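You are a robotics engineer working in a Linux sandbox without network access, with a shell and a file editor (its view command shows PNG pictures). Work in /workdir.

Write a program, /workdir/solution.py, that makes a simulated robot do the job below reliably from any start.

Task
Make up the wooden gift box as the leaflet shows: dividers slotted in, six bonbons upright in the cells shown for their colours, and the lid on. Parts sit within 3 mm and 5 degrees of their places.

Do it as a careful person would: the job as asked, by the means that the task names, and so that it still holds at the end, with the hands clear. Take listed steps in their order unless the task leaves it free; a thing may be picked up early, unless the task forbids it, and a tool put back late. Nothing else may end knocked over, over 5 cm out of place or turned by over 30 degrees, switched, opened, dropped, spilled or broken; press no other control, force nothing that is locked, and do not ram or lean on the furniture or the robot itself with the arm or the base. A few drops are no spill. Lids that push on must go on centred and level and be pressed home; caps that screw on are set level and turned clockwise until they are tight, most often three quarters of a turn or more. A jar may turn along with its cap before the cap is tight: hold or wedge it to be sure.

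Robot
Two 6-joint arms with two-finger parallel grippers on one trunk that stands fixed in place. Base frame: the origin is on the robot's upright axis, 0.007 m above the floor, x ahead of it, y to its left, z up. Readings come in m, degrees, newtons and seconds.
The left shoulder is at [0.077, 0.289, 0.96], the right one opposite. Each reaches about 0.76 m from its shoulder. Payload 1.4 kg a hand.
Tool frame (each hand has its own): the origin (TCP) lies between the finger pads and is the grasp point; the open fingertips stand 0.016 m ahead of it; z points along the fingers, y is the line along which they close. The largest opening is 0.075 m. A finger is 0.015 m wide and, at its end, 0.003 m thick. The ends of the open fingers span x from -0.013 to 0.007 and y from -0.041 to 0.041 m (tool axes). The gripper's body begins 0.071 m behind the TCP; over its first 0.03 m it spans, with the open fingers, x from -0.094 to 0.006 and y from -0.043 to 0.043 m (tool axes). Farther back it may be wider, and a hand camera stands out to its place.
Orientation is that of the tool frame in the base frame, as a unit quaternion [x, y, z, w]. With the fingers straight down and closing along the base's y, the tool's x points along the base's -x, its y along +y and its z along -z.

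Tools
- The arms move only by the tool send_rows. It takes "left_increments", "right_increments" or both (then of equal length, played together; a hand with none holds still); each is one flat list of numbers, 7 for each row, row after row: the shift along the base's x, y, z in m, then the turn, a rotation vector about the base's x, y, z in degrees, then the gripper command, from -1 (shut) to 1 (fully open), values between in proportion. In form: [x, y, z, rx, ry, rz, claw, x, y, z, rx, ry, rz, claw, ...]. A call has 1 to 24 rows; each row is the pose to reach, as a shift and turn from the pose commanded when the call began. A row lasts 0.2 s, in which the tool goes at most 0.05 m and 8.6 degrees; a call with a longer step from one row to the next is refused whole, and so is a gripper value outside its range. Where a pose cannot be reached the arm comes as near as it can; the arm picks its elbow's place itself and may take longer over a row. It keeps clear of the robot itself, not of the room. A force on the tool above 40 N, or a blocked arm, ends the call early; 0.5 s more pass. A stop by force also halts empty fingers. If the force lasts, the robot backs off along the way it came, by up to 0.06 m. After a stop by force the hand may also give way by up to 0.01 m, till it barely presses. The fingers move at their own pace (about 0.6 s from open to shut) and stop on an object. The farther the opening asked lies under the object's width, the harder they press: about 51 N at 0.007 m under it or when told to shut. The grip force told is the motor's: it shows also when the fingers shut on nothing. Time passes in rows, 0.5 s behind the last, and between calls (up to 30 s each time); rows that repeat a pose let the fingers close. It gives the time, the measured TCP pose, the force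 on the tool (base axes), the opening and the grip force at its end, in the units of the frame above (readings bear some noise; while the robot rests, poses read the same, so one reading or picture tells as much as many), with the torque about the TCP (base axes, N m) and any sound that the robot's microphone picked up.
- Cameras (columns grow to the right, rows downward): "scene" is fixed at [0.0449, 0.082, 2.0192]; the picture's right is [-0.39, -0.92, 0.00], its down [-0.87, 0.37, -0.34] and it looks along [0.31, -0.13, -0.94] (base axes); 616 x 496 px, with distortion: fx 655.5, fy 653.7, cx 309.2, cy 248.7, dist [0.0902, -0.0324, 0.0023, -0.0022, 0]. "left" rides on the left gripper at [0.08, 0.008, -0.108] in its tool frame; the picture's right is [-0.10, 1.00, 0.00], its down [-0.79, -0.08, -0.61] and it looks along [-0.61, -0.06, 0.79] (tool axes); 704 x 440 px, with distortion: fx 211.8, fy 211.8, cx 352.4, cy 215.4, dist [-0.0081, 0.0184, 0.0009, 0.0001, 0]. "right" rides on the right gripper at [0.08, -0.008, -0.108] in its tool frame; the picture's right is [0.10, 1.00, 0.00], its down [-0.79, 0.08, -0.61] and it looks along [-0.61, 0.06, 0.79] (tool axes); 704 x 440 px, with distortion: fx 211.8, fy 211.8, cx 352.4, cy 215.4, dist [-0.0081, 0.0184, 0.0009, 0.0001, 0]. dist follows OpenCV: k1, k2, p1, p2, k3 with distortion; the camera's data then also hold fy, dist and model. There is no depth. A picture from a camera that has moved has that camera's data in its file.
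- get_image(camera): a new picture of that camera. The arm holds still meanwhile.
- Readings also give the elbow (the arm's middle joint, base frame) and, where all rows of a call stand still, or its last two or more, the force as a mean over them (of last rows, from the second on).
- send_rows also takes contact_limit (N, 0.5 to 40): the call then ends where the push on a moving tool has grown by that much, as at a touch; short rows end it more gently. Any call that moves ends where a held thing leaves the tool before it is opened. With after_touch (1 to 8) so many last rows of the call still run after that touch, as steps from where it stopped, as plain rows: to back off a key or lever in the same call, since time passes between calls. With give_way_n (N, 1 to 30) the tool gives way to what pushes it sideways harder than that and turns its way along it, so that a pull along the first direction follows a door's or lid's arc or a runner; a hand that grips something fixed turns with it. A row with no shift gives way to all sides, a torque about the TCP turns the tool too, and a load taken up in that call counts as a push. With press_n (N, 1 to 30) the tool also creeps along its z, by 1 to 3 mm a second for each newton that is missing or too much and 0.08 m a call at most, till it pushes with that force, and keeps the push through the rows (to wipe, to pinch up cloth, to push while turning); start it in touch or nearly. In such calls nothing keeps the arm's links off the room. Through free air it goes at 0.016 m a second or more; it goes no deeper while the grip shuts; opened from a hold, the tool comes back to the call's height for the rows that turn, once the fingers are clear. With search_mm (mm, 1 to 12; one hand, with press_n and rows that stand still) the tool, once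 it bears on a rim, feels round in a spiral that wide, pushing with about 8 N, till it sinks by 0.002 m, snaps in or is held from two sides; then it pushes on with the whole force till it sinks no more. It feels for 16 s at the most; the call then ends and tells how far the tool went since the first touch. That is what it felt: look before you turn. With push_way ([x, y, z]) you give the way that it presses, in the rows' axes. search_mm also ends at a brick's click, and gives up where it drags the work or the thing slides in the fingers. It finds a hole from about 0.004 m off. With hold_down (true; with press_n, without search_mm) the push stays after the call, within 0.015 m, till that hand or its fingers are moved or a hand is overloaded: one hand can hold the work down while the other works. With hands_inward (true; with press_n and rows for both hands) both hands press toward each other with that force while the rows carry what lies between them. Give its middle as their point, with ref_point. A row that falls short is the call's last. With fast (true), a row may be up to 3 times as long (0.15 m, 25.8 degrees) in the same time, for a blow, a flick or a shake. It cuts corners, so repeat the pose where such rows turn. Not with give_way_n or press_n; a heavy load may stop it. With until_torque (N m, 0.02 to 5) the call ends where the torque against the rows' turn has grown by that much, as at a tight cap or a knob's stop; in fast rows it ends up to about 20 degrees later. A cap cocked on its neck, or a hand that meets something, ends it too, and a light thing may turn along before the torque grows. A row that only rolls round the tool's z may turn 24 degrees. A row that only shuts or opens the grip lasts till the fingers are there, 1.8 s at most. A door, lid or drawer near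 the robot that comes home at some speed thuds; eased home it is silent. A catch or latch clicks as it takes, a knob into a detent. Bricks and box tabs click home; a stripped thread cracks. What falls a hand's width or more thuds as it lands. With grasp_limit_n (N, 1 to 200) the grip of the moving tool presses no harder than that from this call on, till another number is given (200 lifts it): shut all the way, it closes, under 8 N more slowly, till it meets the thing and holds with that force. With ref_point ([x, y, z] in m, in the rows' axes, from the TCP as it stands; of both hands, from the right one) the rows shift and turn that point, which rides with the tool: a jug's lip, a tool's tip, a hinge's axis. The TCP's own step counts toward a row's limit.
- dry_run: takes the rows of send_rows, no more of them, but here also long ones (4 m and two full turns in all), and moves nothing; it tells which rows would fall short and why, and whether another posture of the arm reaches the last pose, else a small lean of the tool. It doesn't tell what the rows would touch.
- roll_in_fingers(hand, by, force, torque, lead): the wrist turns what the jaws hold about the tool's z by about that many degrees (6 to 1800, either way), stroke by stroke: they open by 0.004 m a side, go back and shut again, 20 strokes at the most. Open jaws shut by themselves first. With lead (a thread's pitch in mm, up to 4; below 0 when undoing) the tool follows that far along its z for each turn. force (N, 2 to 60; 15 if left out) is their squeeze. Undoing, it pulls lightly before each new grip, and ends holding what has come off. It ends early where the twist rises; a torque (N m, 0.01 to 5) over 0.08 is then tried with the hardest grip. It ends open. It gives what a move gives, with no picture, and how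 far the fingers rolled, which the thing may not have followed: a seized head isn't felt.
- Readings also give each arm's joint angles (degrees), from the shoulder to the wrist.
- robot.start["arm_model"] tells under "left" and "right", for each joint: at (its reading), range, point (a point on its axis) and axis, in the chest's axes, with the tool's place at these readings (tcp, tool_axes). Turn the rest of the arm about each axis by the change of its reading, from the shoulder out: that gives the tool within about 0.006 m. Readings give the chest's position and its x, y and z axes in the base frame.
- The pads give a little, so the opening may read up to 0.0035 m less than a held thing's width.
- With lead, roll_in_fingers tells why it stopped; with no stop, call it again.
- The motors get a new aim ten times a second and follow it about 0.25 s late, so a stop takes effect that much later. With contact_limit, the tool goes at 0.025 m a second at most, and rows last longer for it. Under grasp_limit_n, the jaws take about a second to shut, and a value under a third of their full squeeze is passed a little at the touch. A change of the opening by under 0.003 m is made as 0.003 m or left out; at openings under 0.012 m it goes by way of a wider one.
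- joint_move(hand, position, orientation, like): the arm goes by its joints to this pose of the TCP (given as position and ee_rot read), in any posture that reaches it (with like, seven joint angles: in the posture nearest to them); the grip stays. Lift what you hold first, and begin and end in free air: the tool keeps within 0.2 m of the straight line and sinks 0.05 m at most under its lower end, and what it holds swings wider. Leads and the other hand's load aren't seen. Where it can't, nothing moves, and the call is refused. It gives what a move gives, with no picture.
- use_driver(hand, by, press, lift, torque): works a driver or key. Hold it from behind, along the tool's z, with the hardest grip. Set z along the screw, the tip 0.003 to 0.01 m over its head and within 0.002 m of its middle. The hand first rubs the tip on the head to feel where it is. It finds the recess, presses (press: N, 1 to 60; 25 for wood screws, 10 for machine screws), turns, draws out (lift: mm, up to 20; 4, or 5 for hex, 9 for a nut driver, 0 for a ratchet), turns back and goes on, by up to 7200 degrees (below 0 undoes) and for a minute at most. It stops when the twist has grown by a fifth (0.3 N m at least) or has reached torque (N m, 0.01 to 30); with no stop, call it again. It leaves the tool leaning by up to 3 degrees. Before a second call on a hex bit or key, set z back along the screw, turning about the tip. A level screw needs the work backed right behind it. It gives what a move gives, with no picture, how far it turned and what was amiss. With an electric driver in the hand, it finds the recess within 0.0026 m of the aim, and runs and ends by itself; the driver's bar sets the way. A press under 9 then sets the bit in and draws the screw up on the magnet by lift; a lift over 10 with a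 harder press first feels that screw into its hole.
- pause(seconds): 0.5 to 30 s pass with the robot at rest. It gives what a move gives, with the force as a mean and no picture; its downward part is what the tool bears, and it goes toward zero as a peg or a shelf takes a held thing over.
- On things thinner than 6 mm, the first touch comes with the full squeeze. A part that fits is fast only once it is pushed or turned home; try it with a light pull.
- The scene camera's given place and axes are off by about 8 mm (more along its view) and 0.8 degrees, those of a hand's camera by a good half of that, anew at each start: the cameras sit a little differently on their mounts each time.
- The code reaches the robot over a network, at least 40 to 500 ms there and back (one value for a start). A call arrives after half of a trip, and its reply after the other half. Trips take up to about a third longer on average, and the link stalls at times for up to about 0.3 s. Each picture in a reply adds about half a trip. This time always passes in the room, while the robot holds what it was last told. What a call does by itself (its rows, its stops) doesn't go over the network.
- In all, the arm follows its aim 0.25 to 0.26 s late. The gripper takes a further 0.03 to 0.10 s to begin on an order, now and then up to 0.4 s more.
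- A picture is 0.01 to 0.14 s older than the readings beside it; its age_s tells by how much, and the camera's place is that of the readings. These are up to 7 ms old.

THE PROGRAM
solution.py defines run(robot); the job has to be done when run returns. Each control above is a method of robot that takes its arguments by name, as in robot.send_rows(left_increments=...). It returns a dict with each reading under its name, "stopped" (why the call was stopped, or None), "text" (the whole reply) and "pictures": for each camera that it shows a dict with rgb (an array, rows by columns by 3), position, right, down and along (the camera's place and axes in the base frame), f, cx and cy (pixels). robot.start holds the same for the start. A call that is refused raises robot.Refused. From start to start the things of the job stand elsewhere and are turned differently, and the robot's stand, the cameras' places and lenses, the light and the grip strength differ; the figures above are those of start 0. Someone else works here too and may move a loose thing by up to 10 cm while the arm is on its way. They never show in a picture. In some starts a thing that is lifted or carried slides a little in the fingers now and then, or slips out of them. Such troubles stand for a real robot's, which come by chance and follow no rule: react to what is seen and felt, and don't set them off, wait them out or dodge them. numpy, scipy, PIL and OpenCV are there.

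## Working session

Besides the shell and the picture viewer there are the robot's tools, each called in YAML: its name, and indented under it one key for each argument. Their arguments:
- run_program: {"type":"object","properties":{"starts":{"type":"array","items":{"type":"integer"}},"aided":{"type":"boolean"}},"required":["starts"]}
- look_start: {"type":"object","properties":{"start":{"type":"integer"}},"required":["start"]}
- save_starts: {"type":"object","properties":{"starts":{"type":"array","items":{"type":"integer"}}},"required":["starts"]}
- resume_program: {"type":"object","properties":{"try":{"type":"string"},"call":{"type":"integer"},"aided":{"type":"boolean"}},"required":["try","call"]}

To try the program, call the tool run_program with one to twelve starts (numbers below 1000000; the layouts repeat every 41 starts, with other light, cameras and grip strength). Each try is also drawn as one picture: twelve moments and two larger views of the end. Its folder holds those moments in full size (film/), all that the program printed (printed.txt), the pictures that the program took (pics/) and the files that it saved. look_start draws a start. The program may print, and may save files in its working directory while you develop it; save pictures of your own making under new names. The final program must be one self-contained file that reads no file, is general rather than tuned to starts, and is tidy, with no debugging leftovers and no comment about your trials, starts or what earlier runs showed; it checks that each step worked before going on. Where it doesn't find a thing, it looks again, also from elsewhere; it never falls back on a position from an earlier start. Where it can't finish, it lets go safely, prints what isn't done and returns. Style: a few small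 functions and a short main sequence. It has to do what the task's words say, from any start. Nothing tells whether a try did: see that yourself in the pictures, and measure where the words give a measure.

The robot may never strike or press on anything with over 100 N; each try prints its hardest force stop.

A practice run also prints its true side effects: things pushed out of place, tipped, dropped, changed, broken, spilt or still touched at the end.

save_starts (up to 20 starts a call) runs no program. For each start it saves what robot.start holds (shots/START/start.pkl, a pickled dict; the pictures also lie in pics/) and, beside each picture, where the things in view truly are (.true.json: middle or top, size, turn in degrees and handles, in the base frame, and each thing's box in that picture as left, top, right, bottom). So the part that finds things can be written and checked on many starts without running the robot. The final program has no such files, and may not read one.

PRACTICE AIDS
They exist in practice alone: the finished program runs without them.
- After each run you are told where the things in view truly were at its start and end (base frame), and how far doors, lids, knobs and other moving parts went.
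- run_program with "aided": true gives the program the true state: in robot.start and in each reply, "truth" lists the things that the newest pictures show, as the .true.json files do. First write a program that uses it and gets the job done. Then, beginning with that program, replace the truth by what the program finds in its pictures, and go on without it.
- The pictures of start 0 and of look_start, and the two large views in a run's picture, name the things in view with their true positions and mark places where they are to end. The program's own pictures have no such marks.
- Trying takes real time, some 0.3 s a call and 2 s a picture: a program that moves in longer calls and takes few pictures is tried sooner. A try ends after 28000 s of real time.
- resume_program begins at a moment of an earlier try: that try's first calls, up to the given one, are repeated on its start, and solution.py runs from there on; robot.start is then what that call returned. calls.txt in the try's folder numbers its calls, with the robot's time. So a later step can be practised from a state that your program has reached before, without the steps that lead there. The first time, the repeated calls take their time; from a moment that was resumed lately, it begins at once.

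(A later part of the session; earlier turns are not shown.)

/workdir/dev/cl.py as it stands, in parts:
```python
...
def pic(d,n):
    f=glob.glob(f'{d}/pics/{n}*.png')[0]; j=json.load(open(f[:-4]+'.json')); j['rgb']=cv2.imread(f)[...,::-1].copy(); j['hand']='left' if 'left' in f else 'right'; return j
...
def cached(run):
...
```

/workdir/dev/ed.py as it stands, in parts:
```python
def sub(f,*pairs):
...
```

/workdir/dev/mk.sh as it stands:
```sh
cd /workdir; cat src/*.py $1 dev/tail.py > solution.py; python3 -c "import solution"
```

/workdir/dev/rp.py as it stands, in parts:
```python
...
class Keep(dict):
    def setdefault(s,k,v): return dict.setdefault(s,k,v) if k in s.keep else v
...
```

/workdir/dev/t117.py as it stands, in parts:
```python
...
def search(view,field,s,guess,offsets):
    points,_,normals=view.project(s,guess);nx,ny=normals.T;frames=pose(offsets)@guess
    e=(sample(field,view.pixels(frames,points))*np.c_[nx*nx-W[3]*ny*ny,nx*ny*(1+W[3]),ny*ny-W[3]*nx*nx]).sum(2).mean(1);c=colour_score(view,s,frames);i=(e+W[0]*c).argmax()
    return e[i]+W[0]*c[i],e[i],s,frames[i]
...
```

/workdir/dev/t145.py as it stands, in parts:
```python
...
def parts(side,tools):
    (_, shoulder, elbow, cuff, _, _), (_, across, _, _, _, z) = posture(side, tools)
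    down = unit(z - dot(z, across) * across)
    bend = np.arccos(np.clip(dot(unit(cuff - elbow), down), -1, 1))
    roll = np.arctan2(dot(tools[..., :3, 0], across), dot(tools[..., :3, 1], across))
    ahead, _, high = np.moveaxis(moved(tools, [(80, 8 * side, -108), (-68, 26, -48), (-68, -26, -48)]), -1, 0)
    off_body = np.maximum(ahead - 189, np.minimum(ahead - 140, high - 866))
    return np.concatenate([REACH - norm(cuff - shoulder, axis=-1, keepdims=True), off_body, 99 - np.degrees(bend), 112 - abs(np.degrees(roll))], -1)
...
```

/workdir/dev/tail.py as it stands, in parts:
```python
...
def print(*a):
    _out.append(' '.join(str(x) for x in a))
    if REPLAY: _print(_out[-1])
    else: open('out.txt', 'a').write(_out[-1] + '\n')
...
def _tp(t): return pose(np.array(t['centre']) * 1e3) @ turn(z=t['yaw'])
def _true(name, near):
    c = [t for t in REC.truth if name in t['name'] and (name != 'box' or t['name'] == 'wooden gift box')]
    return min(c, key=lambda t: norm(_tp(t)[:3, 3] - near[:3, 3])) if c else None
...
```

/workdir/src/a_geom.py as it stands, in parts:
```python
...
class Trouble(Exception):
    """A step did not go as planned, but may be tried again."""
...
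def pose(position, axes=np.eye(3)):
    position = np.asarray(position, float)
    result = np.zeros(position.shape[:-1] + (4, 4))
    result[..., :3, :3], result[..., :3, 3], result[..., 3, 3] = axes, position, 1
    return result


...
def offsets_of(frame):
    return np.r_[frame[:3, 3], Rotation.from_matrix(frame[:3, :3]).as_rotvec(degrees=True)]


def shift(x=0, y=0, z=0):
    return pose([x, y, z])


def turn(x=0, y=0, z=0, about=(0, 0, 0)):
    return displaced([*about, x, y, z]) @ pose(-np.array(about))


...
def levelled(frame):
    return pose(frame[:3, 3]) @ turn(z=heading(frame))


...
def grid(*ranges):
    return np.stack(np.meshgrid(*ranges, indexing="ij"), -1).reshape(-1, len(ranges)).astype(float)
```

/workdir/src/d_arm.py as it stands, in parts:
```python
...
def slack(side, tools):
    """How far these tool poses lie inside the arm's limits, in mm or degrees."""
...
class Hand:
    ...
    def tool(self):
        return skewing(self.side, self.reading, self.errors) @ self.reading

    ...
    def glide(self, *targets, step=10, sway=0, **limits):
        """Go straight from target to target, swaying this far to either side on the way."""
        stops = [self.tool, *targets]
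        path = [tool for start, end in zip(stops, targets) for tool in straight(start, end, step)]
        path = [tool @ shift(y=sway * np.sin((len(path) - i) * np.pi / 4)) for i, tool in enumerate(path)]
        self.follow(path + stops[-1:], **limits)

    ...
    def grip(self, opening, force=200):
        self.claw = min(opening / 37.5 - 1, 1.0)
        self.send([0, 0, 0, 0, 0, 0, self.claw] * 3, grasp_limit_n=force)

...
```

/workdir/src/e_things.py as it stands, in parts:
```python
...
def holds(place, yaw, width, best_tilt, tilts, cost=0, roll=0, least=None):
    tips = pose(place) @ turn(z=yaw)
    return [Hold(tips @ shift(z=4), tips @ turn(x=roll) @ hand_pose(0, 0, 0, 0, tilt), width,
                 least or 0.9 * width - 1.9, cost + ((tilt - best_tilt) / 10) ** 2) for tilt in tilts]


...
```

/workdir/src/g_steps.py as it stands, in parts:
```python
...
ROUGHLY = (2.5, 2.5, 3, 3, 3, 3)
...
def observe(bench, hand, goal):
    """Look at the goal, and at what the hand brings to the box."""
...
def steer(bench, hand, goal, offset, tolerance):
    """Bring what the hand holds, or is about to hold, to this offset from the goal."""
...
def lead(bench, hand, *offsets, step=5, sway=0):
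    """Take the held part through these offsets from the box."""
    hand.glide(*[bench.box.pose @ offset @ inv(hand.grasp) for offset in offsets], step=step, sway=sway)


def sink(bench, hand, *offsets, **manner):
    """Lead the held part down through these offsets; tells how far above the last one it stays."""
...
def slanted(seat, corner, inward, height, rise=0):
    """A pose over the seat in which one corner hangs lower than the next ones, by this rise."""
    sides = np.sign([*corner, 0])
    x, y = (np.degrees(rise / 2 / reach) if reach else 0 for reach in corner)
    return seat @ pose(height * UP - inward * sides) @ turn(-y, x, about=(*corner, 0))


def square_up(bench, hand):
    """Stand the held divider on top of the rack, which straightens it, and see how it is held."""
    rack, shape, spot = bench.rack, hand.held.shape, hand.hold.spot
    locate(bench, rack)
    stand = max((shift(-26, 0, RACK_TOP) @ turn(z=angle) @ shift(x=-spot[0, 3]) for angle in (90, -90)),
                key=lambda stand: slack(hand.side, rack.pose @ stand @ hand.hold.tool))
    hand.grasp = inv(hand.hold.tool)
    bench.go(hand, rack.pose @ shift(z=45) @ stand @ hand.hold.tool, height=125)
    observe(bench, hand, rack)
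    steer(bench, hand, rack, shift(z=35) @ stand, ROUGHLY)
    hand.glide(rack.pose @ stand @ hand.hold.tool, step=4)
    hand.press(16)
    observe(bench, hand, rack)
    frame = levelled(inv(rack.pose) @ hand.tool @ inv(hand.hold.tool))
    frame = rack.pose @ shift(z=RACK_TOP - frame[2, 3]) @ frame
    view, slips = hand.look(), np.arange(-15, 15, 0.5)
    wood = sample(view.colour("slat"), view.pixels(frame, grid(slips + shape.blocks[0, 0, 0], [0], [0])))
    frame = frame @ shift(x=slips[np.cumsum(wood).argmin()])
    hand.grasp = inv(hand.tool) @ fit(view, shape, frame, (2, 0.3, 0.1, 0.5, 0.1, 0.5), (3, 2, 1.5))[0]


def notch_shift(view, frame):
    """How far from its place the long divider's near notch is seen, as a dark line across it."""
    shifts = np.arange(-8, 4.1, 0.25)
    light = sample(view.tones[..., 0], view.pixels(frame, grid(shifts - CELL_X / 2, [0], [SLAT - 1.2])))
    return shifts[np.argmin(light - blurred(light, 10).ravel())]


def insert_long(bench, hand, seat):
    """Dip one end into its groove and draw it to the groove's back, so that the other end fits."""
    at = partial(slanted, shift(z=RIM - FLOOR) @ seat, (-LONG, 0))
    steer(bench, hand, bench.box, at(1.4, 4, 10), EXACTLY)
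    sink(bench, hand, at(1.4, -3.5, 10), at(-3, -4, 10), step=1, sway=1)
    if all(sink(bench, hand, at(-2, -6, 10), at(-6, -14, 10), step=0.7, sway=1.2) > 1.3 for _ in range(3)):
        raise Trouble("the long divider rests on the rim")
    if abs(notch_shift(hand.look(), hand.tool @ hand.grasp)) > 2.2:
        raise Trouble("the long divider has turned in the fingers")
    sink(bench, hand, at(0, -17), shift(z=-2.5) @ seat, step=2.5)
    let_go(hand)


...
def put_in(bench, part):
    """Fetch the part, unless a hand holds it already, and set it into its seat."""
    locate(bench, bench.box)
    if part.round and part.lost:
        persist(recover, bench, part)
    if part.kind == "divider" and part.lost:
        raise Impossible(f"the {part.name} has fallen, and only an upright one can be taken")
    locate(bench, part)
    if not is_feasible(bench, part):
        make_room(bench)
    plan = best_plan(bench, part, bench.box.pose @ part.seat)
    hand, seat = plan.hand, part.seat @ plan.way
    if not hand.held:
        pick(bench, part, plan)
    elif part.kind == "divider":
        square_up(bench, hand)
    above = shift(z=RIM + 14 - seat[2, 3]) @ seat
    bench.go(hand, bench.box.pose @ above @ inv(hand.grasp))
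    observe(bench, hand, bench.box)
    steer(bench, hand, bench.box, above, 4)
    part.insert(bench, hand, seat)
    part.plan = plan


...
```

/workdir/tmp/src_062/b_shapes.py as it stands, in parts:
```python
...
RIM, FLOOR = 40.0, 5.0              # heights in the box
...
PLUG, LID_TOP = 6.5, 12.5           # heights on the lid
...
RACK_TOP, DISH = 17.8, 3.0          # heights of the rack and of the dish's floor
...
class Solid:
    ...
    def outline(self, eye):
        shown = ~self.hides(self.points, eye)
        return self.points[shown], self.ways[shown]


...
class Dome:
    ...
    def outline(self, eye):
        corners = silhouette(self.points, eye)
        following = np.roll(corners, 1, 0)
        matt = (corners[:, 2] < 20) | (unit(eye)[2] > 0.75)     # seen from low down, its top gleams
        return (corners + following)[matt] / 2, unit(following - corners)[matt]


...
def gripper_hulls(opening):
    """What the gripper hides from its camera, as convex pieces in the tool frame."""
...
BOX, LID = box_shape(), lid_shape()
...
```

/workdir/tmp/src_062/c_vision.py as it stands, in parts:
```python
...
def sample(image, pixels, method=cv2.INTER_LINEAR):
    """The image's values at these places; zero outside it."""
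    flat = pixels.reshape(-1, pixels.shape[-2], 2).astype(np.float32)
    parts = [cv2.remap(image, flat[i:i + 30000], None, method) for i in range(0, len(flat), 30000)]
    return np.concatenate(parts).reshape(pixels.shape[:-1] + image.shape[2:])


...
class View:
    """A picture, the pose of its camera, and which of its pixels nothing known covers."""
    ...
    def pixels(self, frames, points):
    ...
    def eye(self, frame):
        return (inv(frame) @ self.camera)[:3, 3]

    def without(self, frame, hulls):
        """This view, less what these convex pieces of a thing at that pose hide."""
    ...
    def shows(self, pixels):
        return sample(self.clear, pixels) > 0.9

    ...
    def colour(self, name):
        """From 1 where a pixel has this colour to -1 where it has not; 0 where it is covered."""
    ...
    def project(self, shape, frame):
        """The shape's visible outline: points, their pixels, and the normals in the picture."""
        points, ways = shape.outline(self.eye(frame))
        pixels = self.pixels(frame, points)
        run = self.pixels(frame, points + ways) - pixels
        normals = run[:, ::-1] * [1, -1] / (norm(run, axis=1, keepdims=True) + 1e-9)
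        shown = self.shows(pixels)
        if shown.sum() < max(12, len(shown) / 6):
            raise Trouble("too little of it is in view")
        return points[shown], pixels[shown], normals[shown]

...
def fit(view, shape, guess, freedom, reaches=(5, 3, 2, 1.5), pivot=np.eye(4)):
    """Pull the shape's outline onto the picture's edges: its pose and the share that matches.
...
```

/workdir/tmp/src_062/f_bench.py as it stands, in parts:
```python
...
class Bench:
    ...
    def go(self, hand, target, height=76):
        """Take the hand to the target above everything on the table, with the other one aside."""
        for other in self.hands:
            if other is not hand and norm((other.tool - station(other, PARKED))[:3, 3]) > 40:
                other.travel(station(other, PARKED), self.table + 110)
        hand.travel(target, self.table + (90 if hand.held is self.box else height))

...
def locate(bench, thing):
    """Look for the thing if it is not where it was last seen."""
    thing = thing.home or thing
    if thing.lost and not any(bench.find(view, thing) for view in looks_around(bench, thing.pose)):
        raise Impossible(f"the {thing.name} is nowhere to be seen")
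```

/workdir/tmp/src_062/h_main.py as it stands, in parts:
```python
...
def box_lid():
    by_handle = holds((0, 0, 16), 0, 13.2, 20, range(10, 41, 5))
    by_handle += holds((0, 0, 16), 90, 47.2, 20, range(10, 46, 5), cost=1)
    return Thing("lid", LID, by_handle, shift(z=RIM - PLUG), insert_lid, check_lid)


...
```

View /workdir/tmp/a.png

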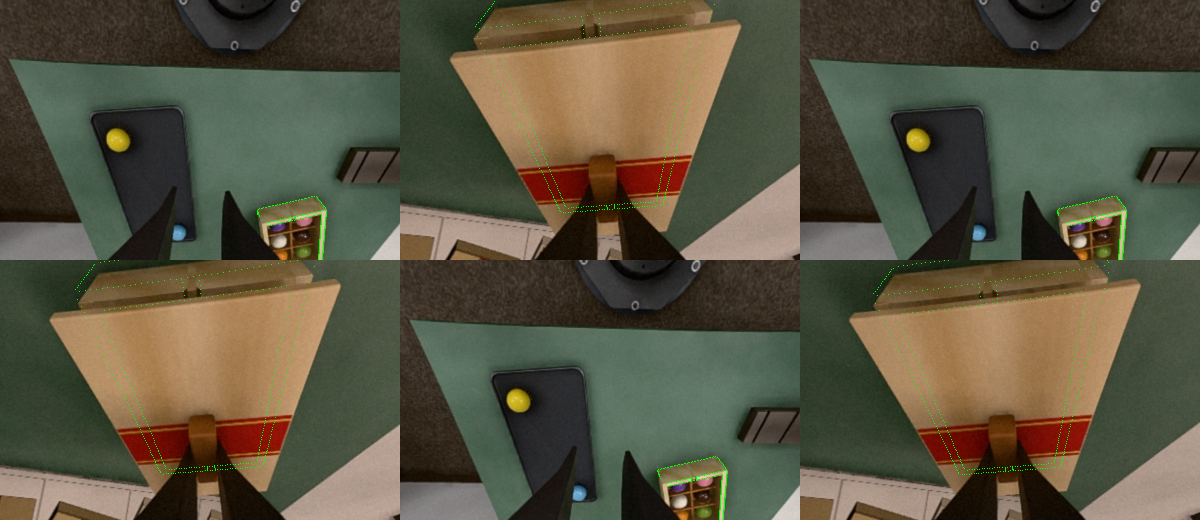

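```bash
cd /workdir/dev; cat > t154.py <<'E'
from cl import *
import re
R=[];Q={}
for f in sorted(glob.glob('/workdir/runs/0[456]*/out.txt')):
    r=f.split('/')[-2]
    if int(r[:3])<44: continue
    t=open(f).read()
    m=re.search(r'PICK #\d+ long divider.*?\n(.*?)(SEAT|Trying again: [^\n]*)',t,re.S)
    if m:
        rows=[np.array(x.split(),float) for x in re.findall(r'^  #\d+ \[([^\]]*)\]',m.group(1),re.M)]
        s=[x for x in rows if 32.5<x[2]<40.5]
        if s: R.append((round(s[0][2]-36,1),s[0][1],r,m.group(2)[-12:]))
    for m in re.finditer(r'PICK #\d+ lid \w+ at \[[^\]]*\] tilt (\S+) .*?\n(.*?)(SEAT|Trying again: [^\n]*)',t,re.S):
        q=re.findall(r'^  #\d+ \[.* q (\S+) ',m.group(2),re.M)
        if q: Q.setdefault(m.group(1).lstrip('-'),[]).append(min(map(float,q)))
R.sort(); print([float(r[0]) for r in R]); print(R[-6:]); print({k:(len(v),sorted(v)[:5]) for k,v in Q.items()})
b=cached('067_start325'); h=b.hands[0]; L=b.parts[-1]; p=pic(b.d,'368'); print(offsets_of(inv(h.listed)@h.mount),p['f'],p['cy'])
seat=L.seat; poses=[shift(z=RIM+14-seat[2,3])@seat, slanted(shift(z=PLUG)@seat,(-64,-43),3.5,4,9)]
for hold in L.holds:
    o=[]
    for P in poses+[shift(x=-12)@poses[0],shift(x=12)@poses[0],shift(y=20)@poses[0]]:
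        T=P@hold.tool; v=View(p,T@h.mount).without(T,gripper_hulls(hold.width)).without(P,LID.hulls)
        pts,_=BOX.outline(v.eye(np.eye(4))); s=v.shows(v.pixels(np.eye(4),pts)); o.append('%.2f'%s.mean())
    print(hold.width,round(np.degrees(np.arccos(-hold.tool[2,2]))),o)
E
timeout 500 python3 t154.py
```

```text
[-3.4, -3.4, -3.4, -3.4, -3.4, -3.4, -3.4, -3.4, -3.4, -3.4, -3.3, -3.3, -3.3, -3.2, -3.2, -3.2, -3.2, -3.2, -3.1, -3.1, -3.1, -3.1, -3.0, -3.0, -3.0, -3.0, -2.9, -2.9, -2.8, -2.8, -2.8, -2.8, -2.8, -2.8, -2.7, -2.6, -2.5, -2.5, -2.5, -2.4, -2.4, -2.4, -2.4, -2.4, -2.4, -2.3, -2.3, -2.3, -2.3, -2.3, -2.2, -2.2, -2.1, -2.0, -1.9, -1.8, -1.8, -1.8, -1.7, -1.6, -1.6, -1.6, -1.5, -1.5, -1.5, -1.5, -1.5, -1.4, -1.4, -1.3, -1.2, -1.2, -1.1, -0.8, -0.1]
[(np.float64(-1.3), np.float64(0.0), '046_start238', 'SEAT'), (np.float64(-1.2), np.float64(-0.2), '066_start320', 'SEAT'), (np.float64(-1.2), np.float64(1.7), '044_start221', 'SEAT'), (np.float64(-1.1), np.float64(-0.6), '062_start308', 'SEAT'), (np.float64(-0.8), np.float64(0.9), '050_start259', 's on the rim'), (np.float64(-0.1), np.float64(0.2), '044_start214', ' the fingers')]
{'20': (46, [0.8, 0.82, 0.83, 0.83, 0.84]), '0': (25, [0.76, 0.79, 0.85, 0.87, 0.87]), '40': (1, [0.78]), '25': (6, [0.84, 0.86, 0.88, 0.89, 0.9]), '15': (2, [0.81, 0.93]), '35': (1, [0.8]), '30': (1, [0.89])}
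[-1.8  4.2 16.   0.1  0.1 -0.6] 211.8 215.4
13.2 10 ['0.24', '0.18', '0.00', '0.10', '0.37']
13.2 15 ['0.18', '0.12', '0.00', '0.08', '0.34']
13.2 20 ['0.14', '0.14', '0.12', '0.06', '0.28']
13.2 25 ['0.14', '0.17', '0.11', '0.05', '0.18']
13.2 30 ['0.19', '0.18', '0.07', '0.05', '0.21']
13.2 35 ['0.20', '0.19', '0.13', '0.07', '0.22']
13.2 40 ['0.21', '0.21', '0.15', '0.08', '0.24']
47.2 10 ['0.31', '0.37', '0.32', '0.31', '0.49']
47.2 15 ['0.37', '0.42', '0.37', '0.38', '0.42']
47.2 20 ['0.43', '0.44', '0.43', '0.43', '0.36']
47.2 25 ['0.44', '0.44', '0.44', '0.44', '0.33']
47.2 30 ['0.45', '0.41', '0.46', '0.44', '0.33']
47.2 35 ['0.42', '0.36', '0.43', '0.41', '0.33']
47.2 40 ['0.40', '0.34', '0.41', '0.39', '0.34']
47.2 45 ['0.39', '0.36', '0.40', '0.38', '0.39']
```

```bash
cd /workdir/dev; PYTHONPATH=. python3 - <<'E'
from ed import sub
sub('c', '''shown.sum() < max(12, len(shown) / 6):''', '''shown.sum() < np.clip(len(shown) / 6, 12, 36):''')
sub('h', '''13.2, 20, range(10, 41, 5))''', '''13.2, 25, range(10, 41, 5))''')
sub('g', ('def square_up(', 'def notch_shift('), '''def easiest(hand, goal, offsets):
    """That of these offsets from the goal to which the arm best brings what it holds."""
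    return max(offsets, key=lambda offset: slack(hand.side, goal.pose @ offset @ hand.hold.tool))


def standing_pose(bench, hand):
    """Where the divider between the fingers is seen to stand on top of the rack."""
    rack, shape, slips = bench.rack, hand.held.shape, np.arange(-18, 18, 0.5)
    view = observe(bench, hand, rack)
    frame = levelled(inv(rack.pose) @ hand.tool @ inv(hand.hold.tool))
    frame = rack.pose @ shift(z=RACK_TOP - frame[2, 3]) @ frame
    wood = sample(view.colour("slat"), view.pixels(frame, grid(slips + shape.blocks[0, 0, 0], [0], [0])))
    frame = frame @ shift(x=slips[np.cumsum(wood).argmin()])
    return fit(view, shape, frame, (2, 0.3, 0.1, 0.5, 0.1, 0.5), (3, 2, 1.5))[0]


def square_up(bench, hand):
    """Let the held divider stand on top of the rack between the fingers, and take it anew."""
    rack, hold = bench.rack, hand.hold
    locate(bench, rack)
    stand = easiest(hand, rack, [shift(-26, 0, RACK_TOP) @ turn(z=angle) for angle in (90, -90)])
    hand.grasp = inv(hold.tool)
    bench.go(hand, rack.pose @ shift(z=45) @ stand @ hold.tool, height=125)
    observe(bench, hand, rack)
    steer(bench, hand, rack, shift(z=35) @ stand, ROUGHLY)
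    frame = rack.pose @ shift(z=1) @ stand
    hand.glide(frame @ hold.tool, step=4)
    for _ in range(3):
        hand.grip(hold.width + 3)
        hand.glide(frame @ hold.tool, step=2)
        hand.grip(0)
        frame = standing_pose(bench, hand)
        hand.grasp = inv(hand.tool) @ frame
        if norm((frame @ hold.tool - hand.tool)[:3, 3]) < 3.5:
            break


''',
'''    sink(bench, hand, at(1.4, -3.5, 10), at(-3, -4, 10), step=1, sway=1)
''', '''    if sink(bench, hand, at(1.4, -3.5, 10), at(-3, -4, 10), step=1, sway=1) > 1:
        raise Trouble("the long divider has missed its groove")
''',
'''    above = shift(z=RIM + 14 - seat[2, 3]) @ seat
''', '''    above = shift(z=RIM + 14 - seat[2, 3]) @ seat
    if part.shape is LID:   # it hides most of the box, so the first look is from a little aside
        above = easiest(hand, bench.box, [above @ pose(aside * plan.hold.tool[:3, 1]) for aside in (-18, 18)])
''')
E
cat ed.py; cat x8.py; cat > x12.py <<'E'

_n = {}
def _bend(f):
    def g(bench, hand, seat):
        k = _n[id(hand.held)] = _n.get(id(hand.held), 0) + 1
        if k > 2: return f(bench, hand, seat)
        half = hand.held.shape.blocks[0, 1, 0]; s = (-1) ** k
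        wall = 68 if half > 60 else 47
        top = shift(z=RIM - FLOOR) @ seat @ shift(x=s * (wall - half + 8), y=10)
        depth = np.random.default_rng(REC.n).uniform(4, 14) * half / 66
        lead(bench, hand, shift(z=8) @ top, shift(z=-depth - 3) @ top, step=3)
        raise Trouble("test bend")
    return g
insert_long, insert_short = _bend(insert_long), _bend(insert_short)
_sp = standing_pose
def standing_pose(bench, hand):
    f = _sp(bench, hand); p, r = _true(hand.held.name, f), _true('slat rack', f)
    print(' STAND #%d' % REC.n, offsets_of(inv(hand.tool @ inv(hand.hold.tool)) @ f), (inv(bench.rack.pose) @ f)[:3, 3], 'T', p and r and ((inv(_tp(r)) @ _tp(p))[:3, 3], p['tilt'], r['tilt']), 'w%.1f' % hand.opening)
    return f
E
cd ..; sh dev/mk.sh dev/x12.py
```

```text
def sub(f,*pairs):
    p='/workdir/'+(f if '/' in f else 'src/'+[x for x in __import__('os').listdir('/workdir/src') if x.startswith(f+'_')][0]);s=open(p).read()
    for a,b in zip(pairs[::2],pairs[1::2]):
        if isinstance(a,tuple):
            i=s.index(a[0]);j=s.index(a[1],i+1) if a[1] else len(s);s=s[:i]+b+s[j:]
        else:
            assert a in s,a
            s=s.replace(a,b)
    open(p,'w').write(s)


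_cl, _seen = check_lid, []
def check_lid(bench, lid, view, seat):
    r = _cl(bench, lid, view, seat); _seen.append(r)
    return 5 if len(_seen) < 3 and r is not None else r
_il = insert_lid
def insert_lid(bench, hand, seat):
    if len(_seen) != 1: return _il(bench, hand, seat)
    steer(bench, hand, bench.box, shift(3, 3, 11) @ seat @ turn(z=3), CLOSELY)
    hand.press(8); let_go(hand)
def fill(bench, parts): pass
```

run_program:
  starts: [325,331,333]
  aided: true

```text
start 325: the program ran to its end; ended at 1207 s after 535 calls; force stops 0; side effects: none; picture: runs/068_start325/film.png
truly, at the start (base frame, m): wooden gift box middle [0.509, 0.053, 0.758], turned -160.0 degrees; long divider middle [0.349, 0.197, 0.759], turned 1.0 degrees; short divider middle [0.35, 0.157, 0.759], turned 1.0 degrees; short divider middle [0.351, 0.117, 0.759], turned 1.0 degrees; brown bonbon middle [0.322, -0.172, 0.754], turned 96.0 degrees; purple bonbon middle [0.379, -0.166, 0.754], turned 96.0 degrees; green bonbon middle [0.386, -0.223, 0.754], turned 96.0 degrees; orange bonbon middle [0.437, -0.159, 0.754], turned 96.0 degrees; pink bonbon middle [0.443, -0.217, 0.754], turned 96.0 degrees; white bonbon middle [0.501, -0.21, 0.754], turned 96.0 degrees; gift box lid middle [0.528, 0.221, 0.752], turned -102.0 degrees; slat rack middle [0.35, 0.157, 0.747], turned -89.0 degrees; yellow bonbon middle [0.328, -0.23, 0.754], turned 96.0 degrees; blue bonbon middle [0.494, -0.153, 0.754], turned 96.0 degrees; bonbon dish middle [0.411, -0.191, 0.742], turned -84.0 degrees
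truly, at the end (base frame, m): wooden gift box middle [0.498, 0.056, 0.758], turned -159.0 degrees; gift box lid middle [0.497, 0.055, 0.785], turned -159.0 degrees; yellow bonbon middle [0.328, -0.23, 0.754], turned 96.0 degrees; bonbon dish middle [0.411, -0.191, 0.742], turned -84.0 degrees; slat rack middle [0.351, 0.156, 0.747], turned -88.0 degrees; blue bonbon middle [0.494, -0.153, 0.754], turned 96.0 degrees; price rail middle [0.636, 0.526, 0.764], turned 1.0 degrees; cross brace middle [0.635, 0.572, 0.769], turned 1.0 degrees; header sign middle [0.634, 0.618, 0.783], turned 1.0 degrees; board rack middle [0.634, 0.618, 0.75], turned -89.0 degrees
 pink bonbon 0.9, orange bonbon 1.6, white bonbon 0.4, purple bonbon 0.7, lid 0.3
END calls 535 pics 176 t 1206.9 cpu 94

start 331: the program ran to its end; ended at 1508 s after 700 calls; force stops 0; side effects: none; picture: runs/068_start331/film.png
truly, at the start (base frame, m): wooden gift box middle [0.642, 0.003, 0.765], turned -56.0 degrees; long divider middle [0.464, 0.208, 0.766], turned -11.0 degrees; short divider middle [0.456, 0.169, 0.766], turned -11.0 degrees; short divider middle [0.448, 0.13, 0.766], turned -11.0 degrees; brown bonbon middle [0.438, -0.152, 0.762], turned 70.0 degrees; purple bonbon middle [0.493, -0.172, 0.762], turned 70.0 degrees; green bonbon middle [0.473, -0.226, 0.762], turned 70.0 degrees; orange bonbon middle [0.547, -0.191, 0.762], turned 70.0 degrees; pink bonbon middle [0.528, -0.246, 0.762], turned 70.0 degrees; white bonbon middle [0.582, -0.266, 0.762], turned 70.0 degrees; gift box lid middle [0.686, 0.236, 0.76], turned -90.0 degrees; yellow bonbon middle [0.419, -0.207, 0.762], turned 70.0 degrees; slat rack middle [0.456, 0.169, 0.754], turned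 -101.0 degrees; bonbon dish middle [0.51, -0.209, 0.749], turned -110.0 degrees
truly, at the end (base frame, m): wooden gift box middle [0.482, 0.011, 0.765], turned -103.0 degrees; gift box lid middle [0.483, 0.012, 0.793], turned -103.0 degrees; yellow bonbon middle [0.419, -0.207, 0.762], turned 70.0 degrees; bonbon dish middle [0.51, -0.209, 0.749], turned -110.0 degrees; slat rack middle [0.456, 0.168, 0.754], turned -102.0 degrees; blue bonbon middle [0.602, -0.211, 0.762], turned 70.0 degrees
pink bonbon 1.0, orange bonbon 0.3, white bonbon 0.2, purple bonbon 2.2, lid 0.6
END calls 700 pics 239 t 1507.8 cpu 101

start 333: the program ran to its end; ended at 1124 s after 511 calls; force stops 0; side effects: none; picture: runs/068_start333/film.png
truly, at the start (base frame, m): wooden gift box middle [0.311, 0.053, 0.764], turned -44.0 degrees; long divider middle [0.338, 0.277, 0.765], turned -18.0 degrees; short divider middle [0.326, 0.239, 0.765], turned -18.0 degrees; short divider middle [0.313, 0.201, 0.765], turned -18.0 degrees; brown bonbon middle [0.31, -0.164, 0.76], turned 97.0 degrees; purple bonbon middle [0.368, -0.157, 0.76], turned 97.0 degrees; green bonbon middle [0.375, -0.214, 0.76], turned 97.0 degrees; orange bonbon middle [0.425, -0.149, 0.76], turned 97.0 degrees; pink bonbon middle [0.432, -0.207, 0.76], turned 97.0 degrees; white bonbon middle [0.49, -0.199, 0.76], turned 97.0 degrees; gift box lid middle [0.493, 0.142, 0.758], turned 110.0 degrees; slat rack middle [0.326, 0.239, 0.753], turned -108.0 degrees; yellow bonbon middle [0.317, -0.221, 0.76], turned 97.0 degrees; blue bonbon middle [0.483, -0.142, 0.76], turned 97.0 degrees; bonbon dish middle [0.4, -0.182, 0.748], turned -83.0 degrees; gift box leaflet middle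 [0.73, 0.018, 0.876], turned -93.0 degrees
truly, at the end (base frame, m): wooden gift box middle [0.309, 0.052, 0.764], turned -48.0 degrees; gift box lid middle [0.309, 0.051, 0.792], turned 132.0 degrees; slat rack middle [0.327, 0.238, 0.753], turned -109.0 degrees; yellow bonbon middle [0.317, -0.221, 0.76], turned 97.0 degrees; bonbon dish middle [0.4, -0.182, 0.748], turned -83.0 degrees; price rail middle [0.569, 0.586, 0.77], turned 2.0 degrees; cross brace middle [0.568, 0.632, 0.776], turned 2.0 degrees; blue bonbon middle [0.483, -0.142, 0.76], turned 97.0 degrees; header sign middle [0.566, 0.678, 0.789], turned 2.0 degrees; board rack middle [0.566, 0.678, 0.756], turned -88.0 degrees
 pink bonbon 0.8, orange bonbon 0.9, white bonbon 0.9, purple bonbon 1.7, lid 0.3
END calls 511 pics 168 t 1123.7 cpu 88
```

```bash
cd /workdir && dev/r 068 | cut -c1-200 | head -80; grep -c STAND runs/068*/out.txt
```

```text
068_start325 !test bend#36; !test bend#53; !test bend#100; !test bend#119; !test bend#172; !test bend#191; gr272 2.0/3.1; .gr312 2.3/2.2; .....sh445 1.5/0.4 TILT3; gr451 2.3/2.0; .....!box is not wher
068_start331 CARRY box [625 -6 122] [460 -10 75]; !test bend#55; !test bend#74; !long has missed its groove#98; !long has missed its groove#121; !long rests on rim#156; !test bend#210; !test bend#227;
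068_start333 !test bend#36; !test bend#53; !test bend#106; !test bend#128; !test bend#181; !test bend#204; .......br427 2.2/1.1; ....li463 2.9/4.2 TILT3; li488 2.8/10.6 TILT3; li509 0.3/1.0
runs/068_start325/out.txt:6
runs/068_start331/out.txt:9
runs/068_start333/out.txt:9
```

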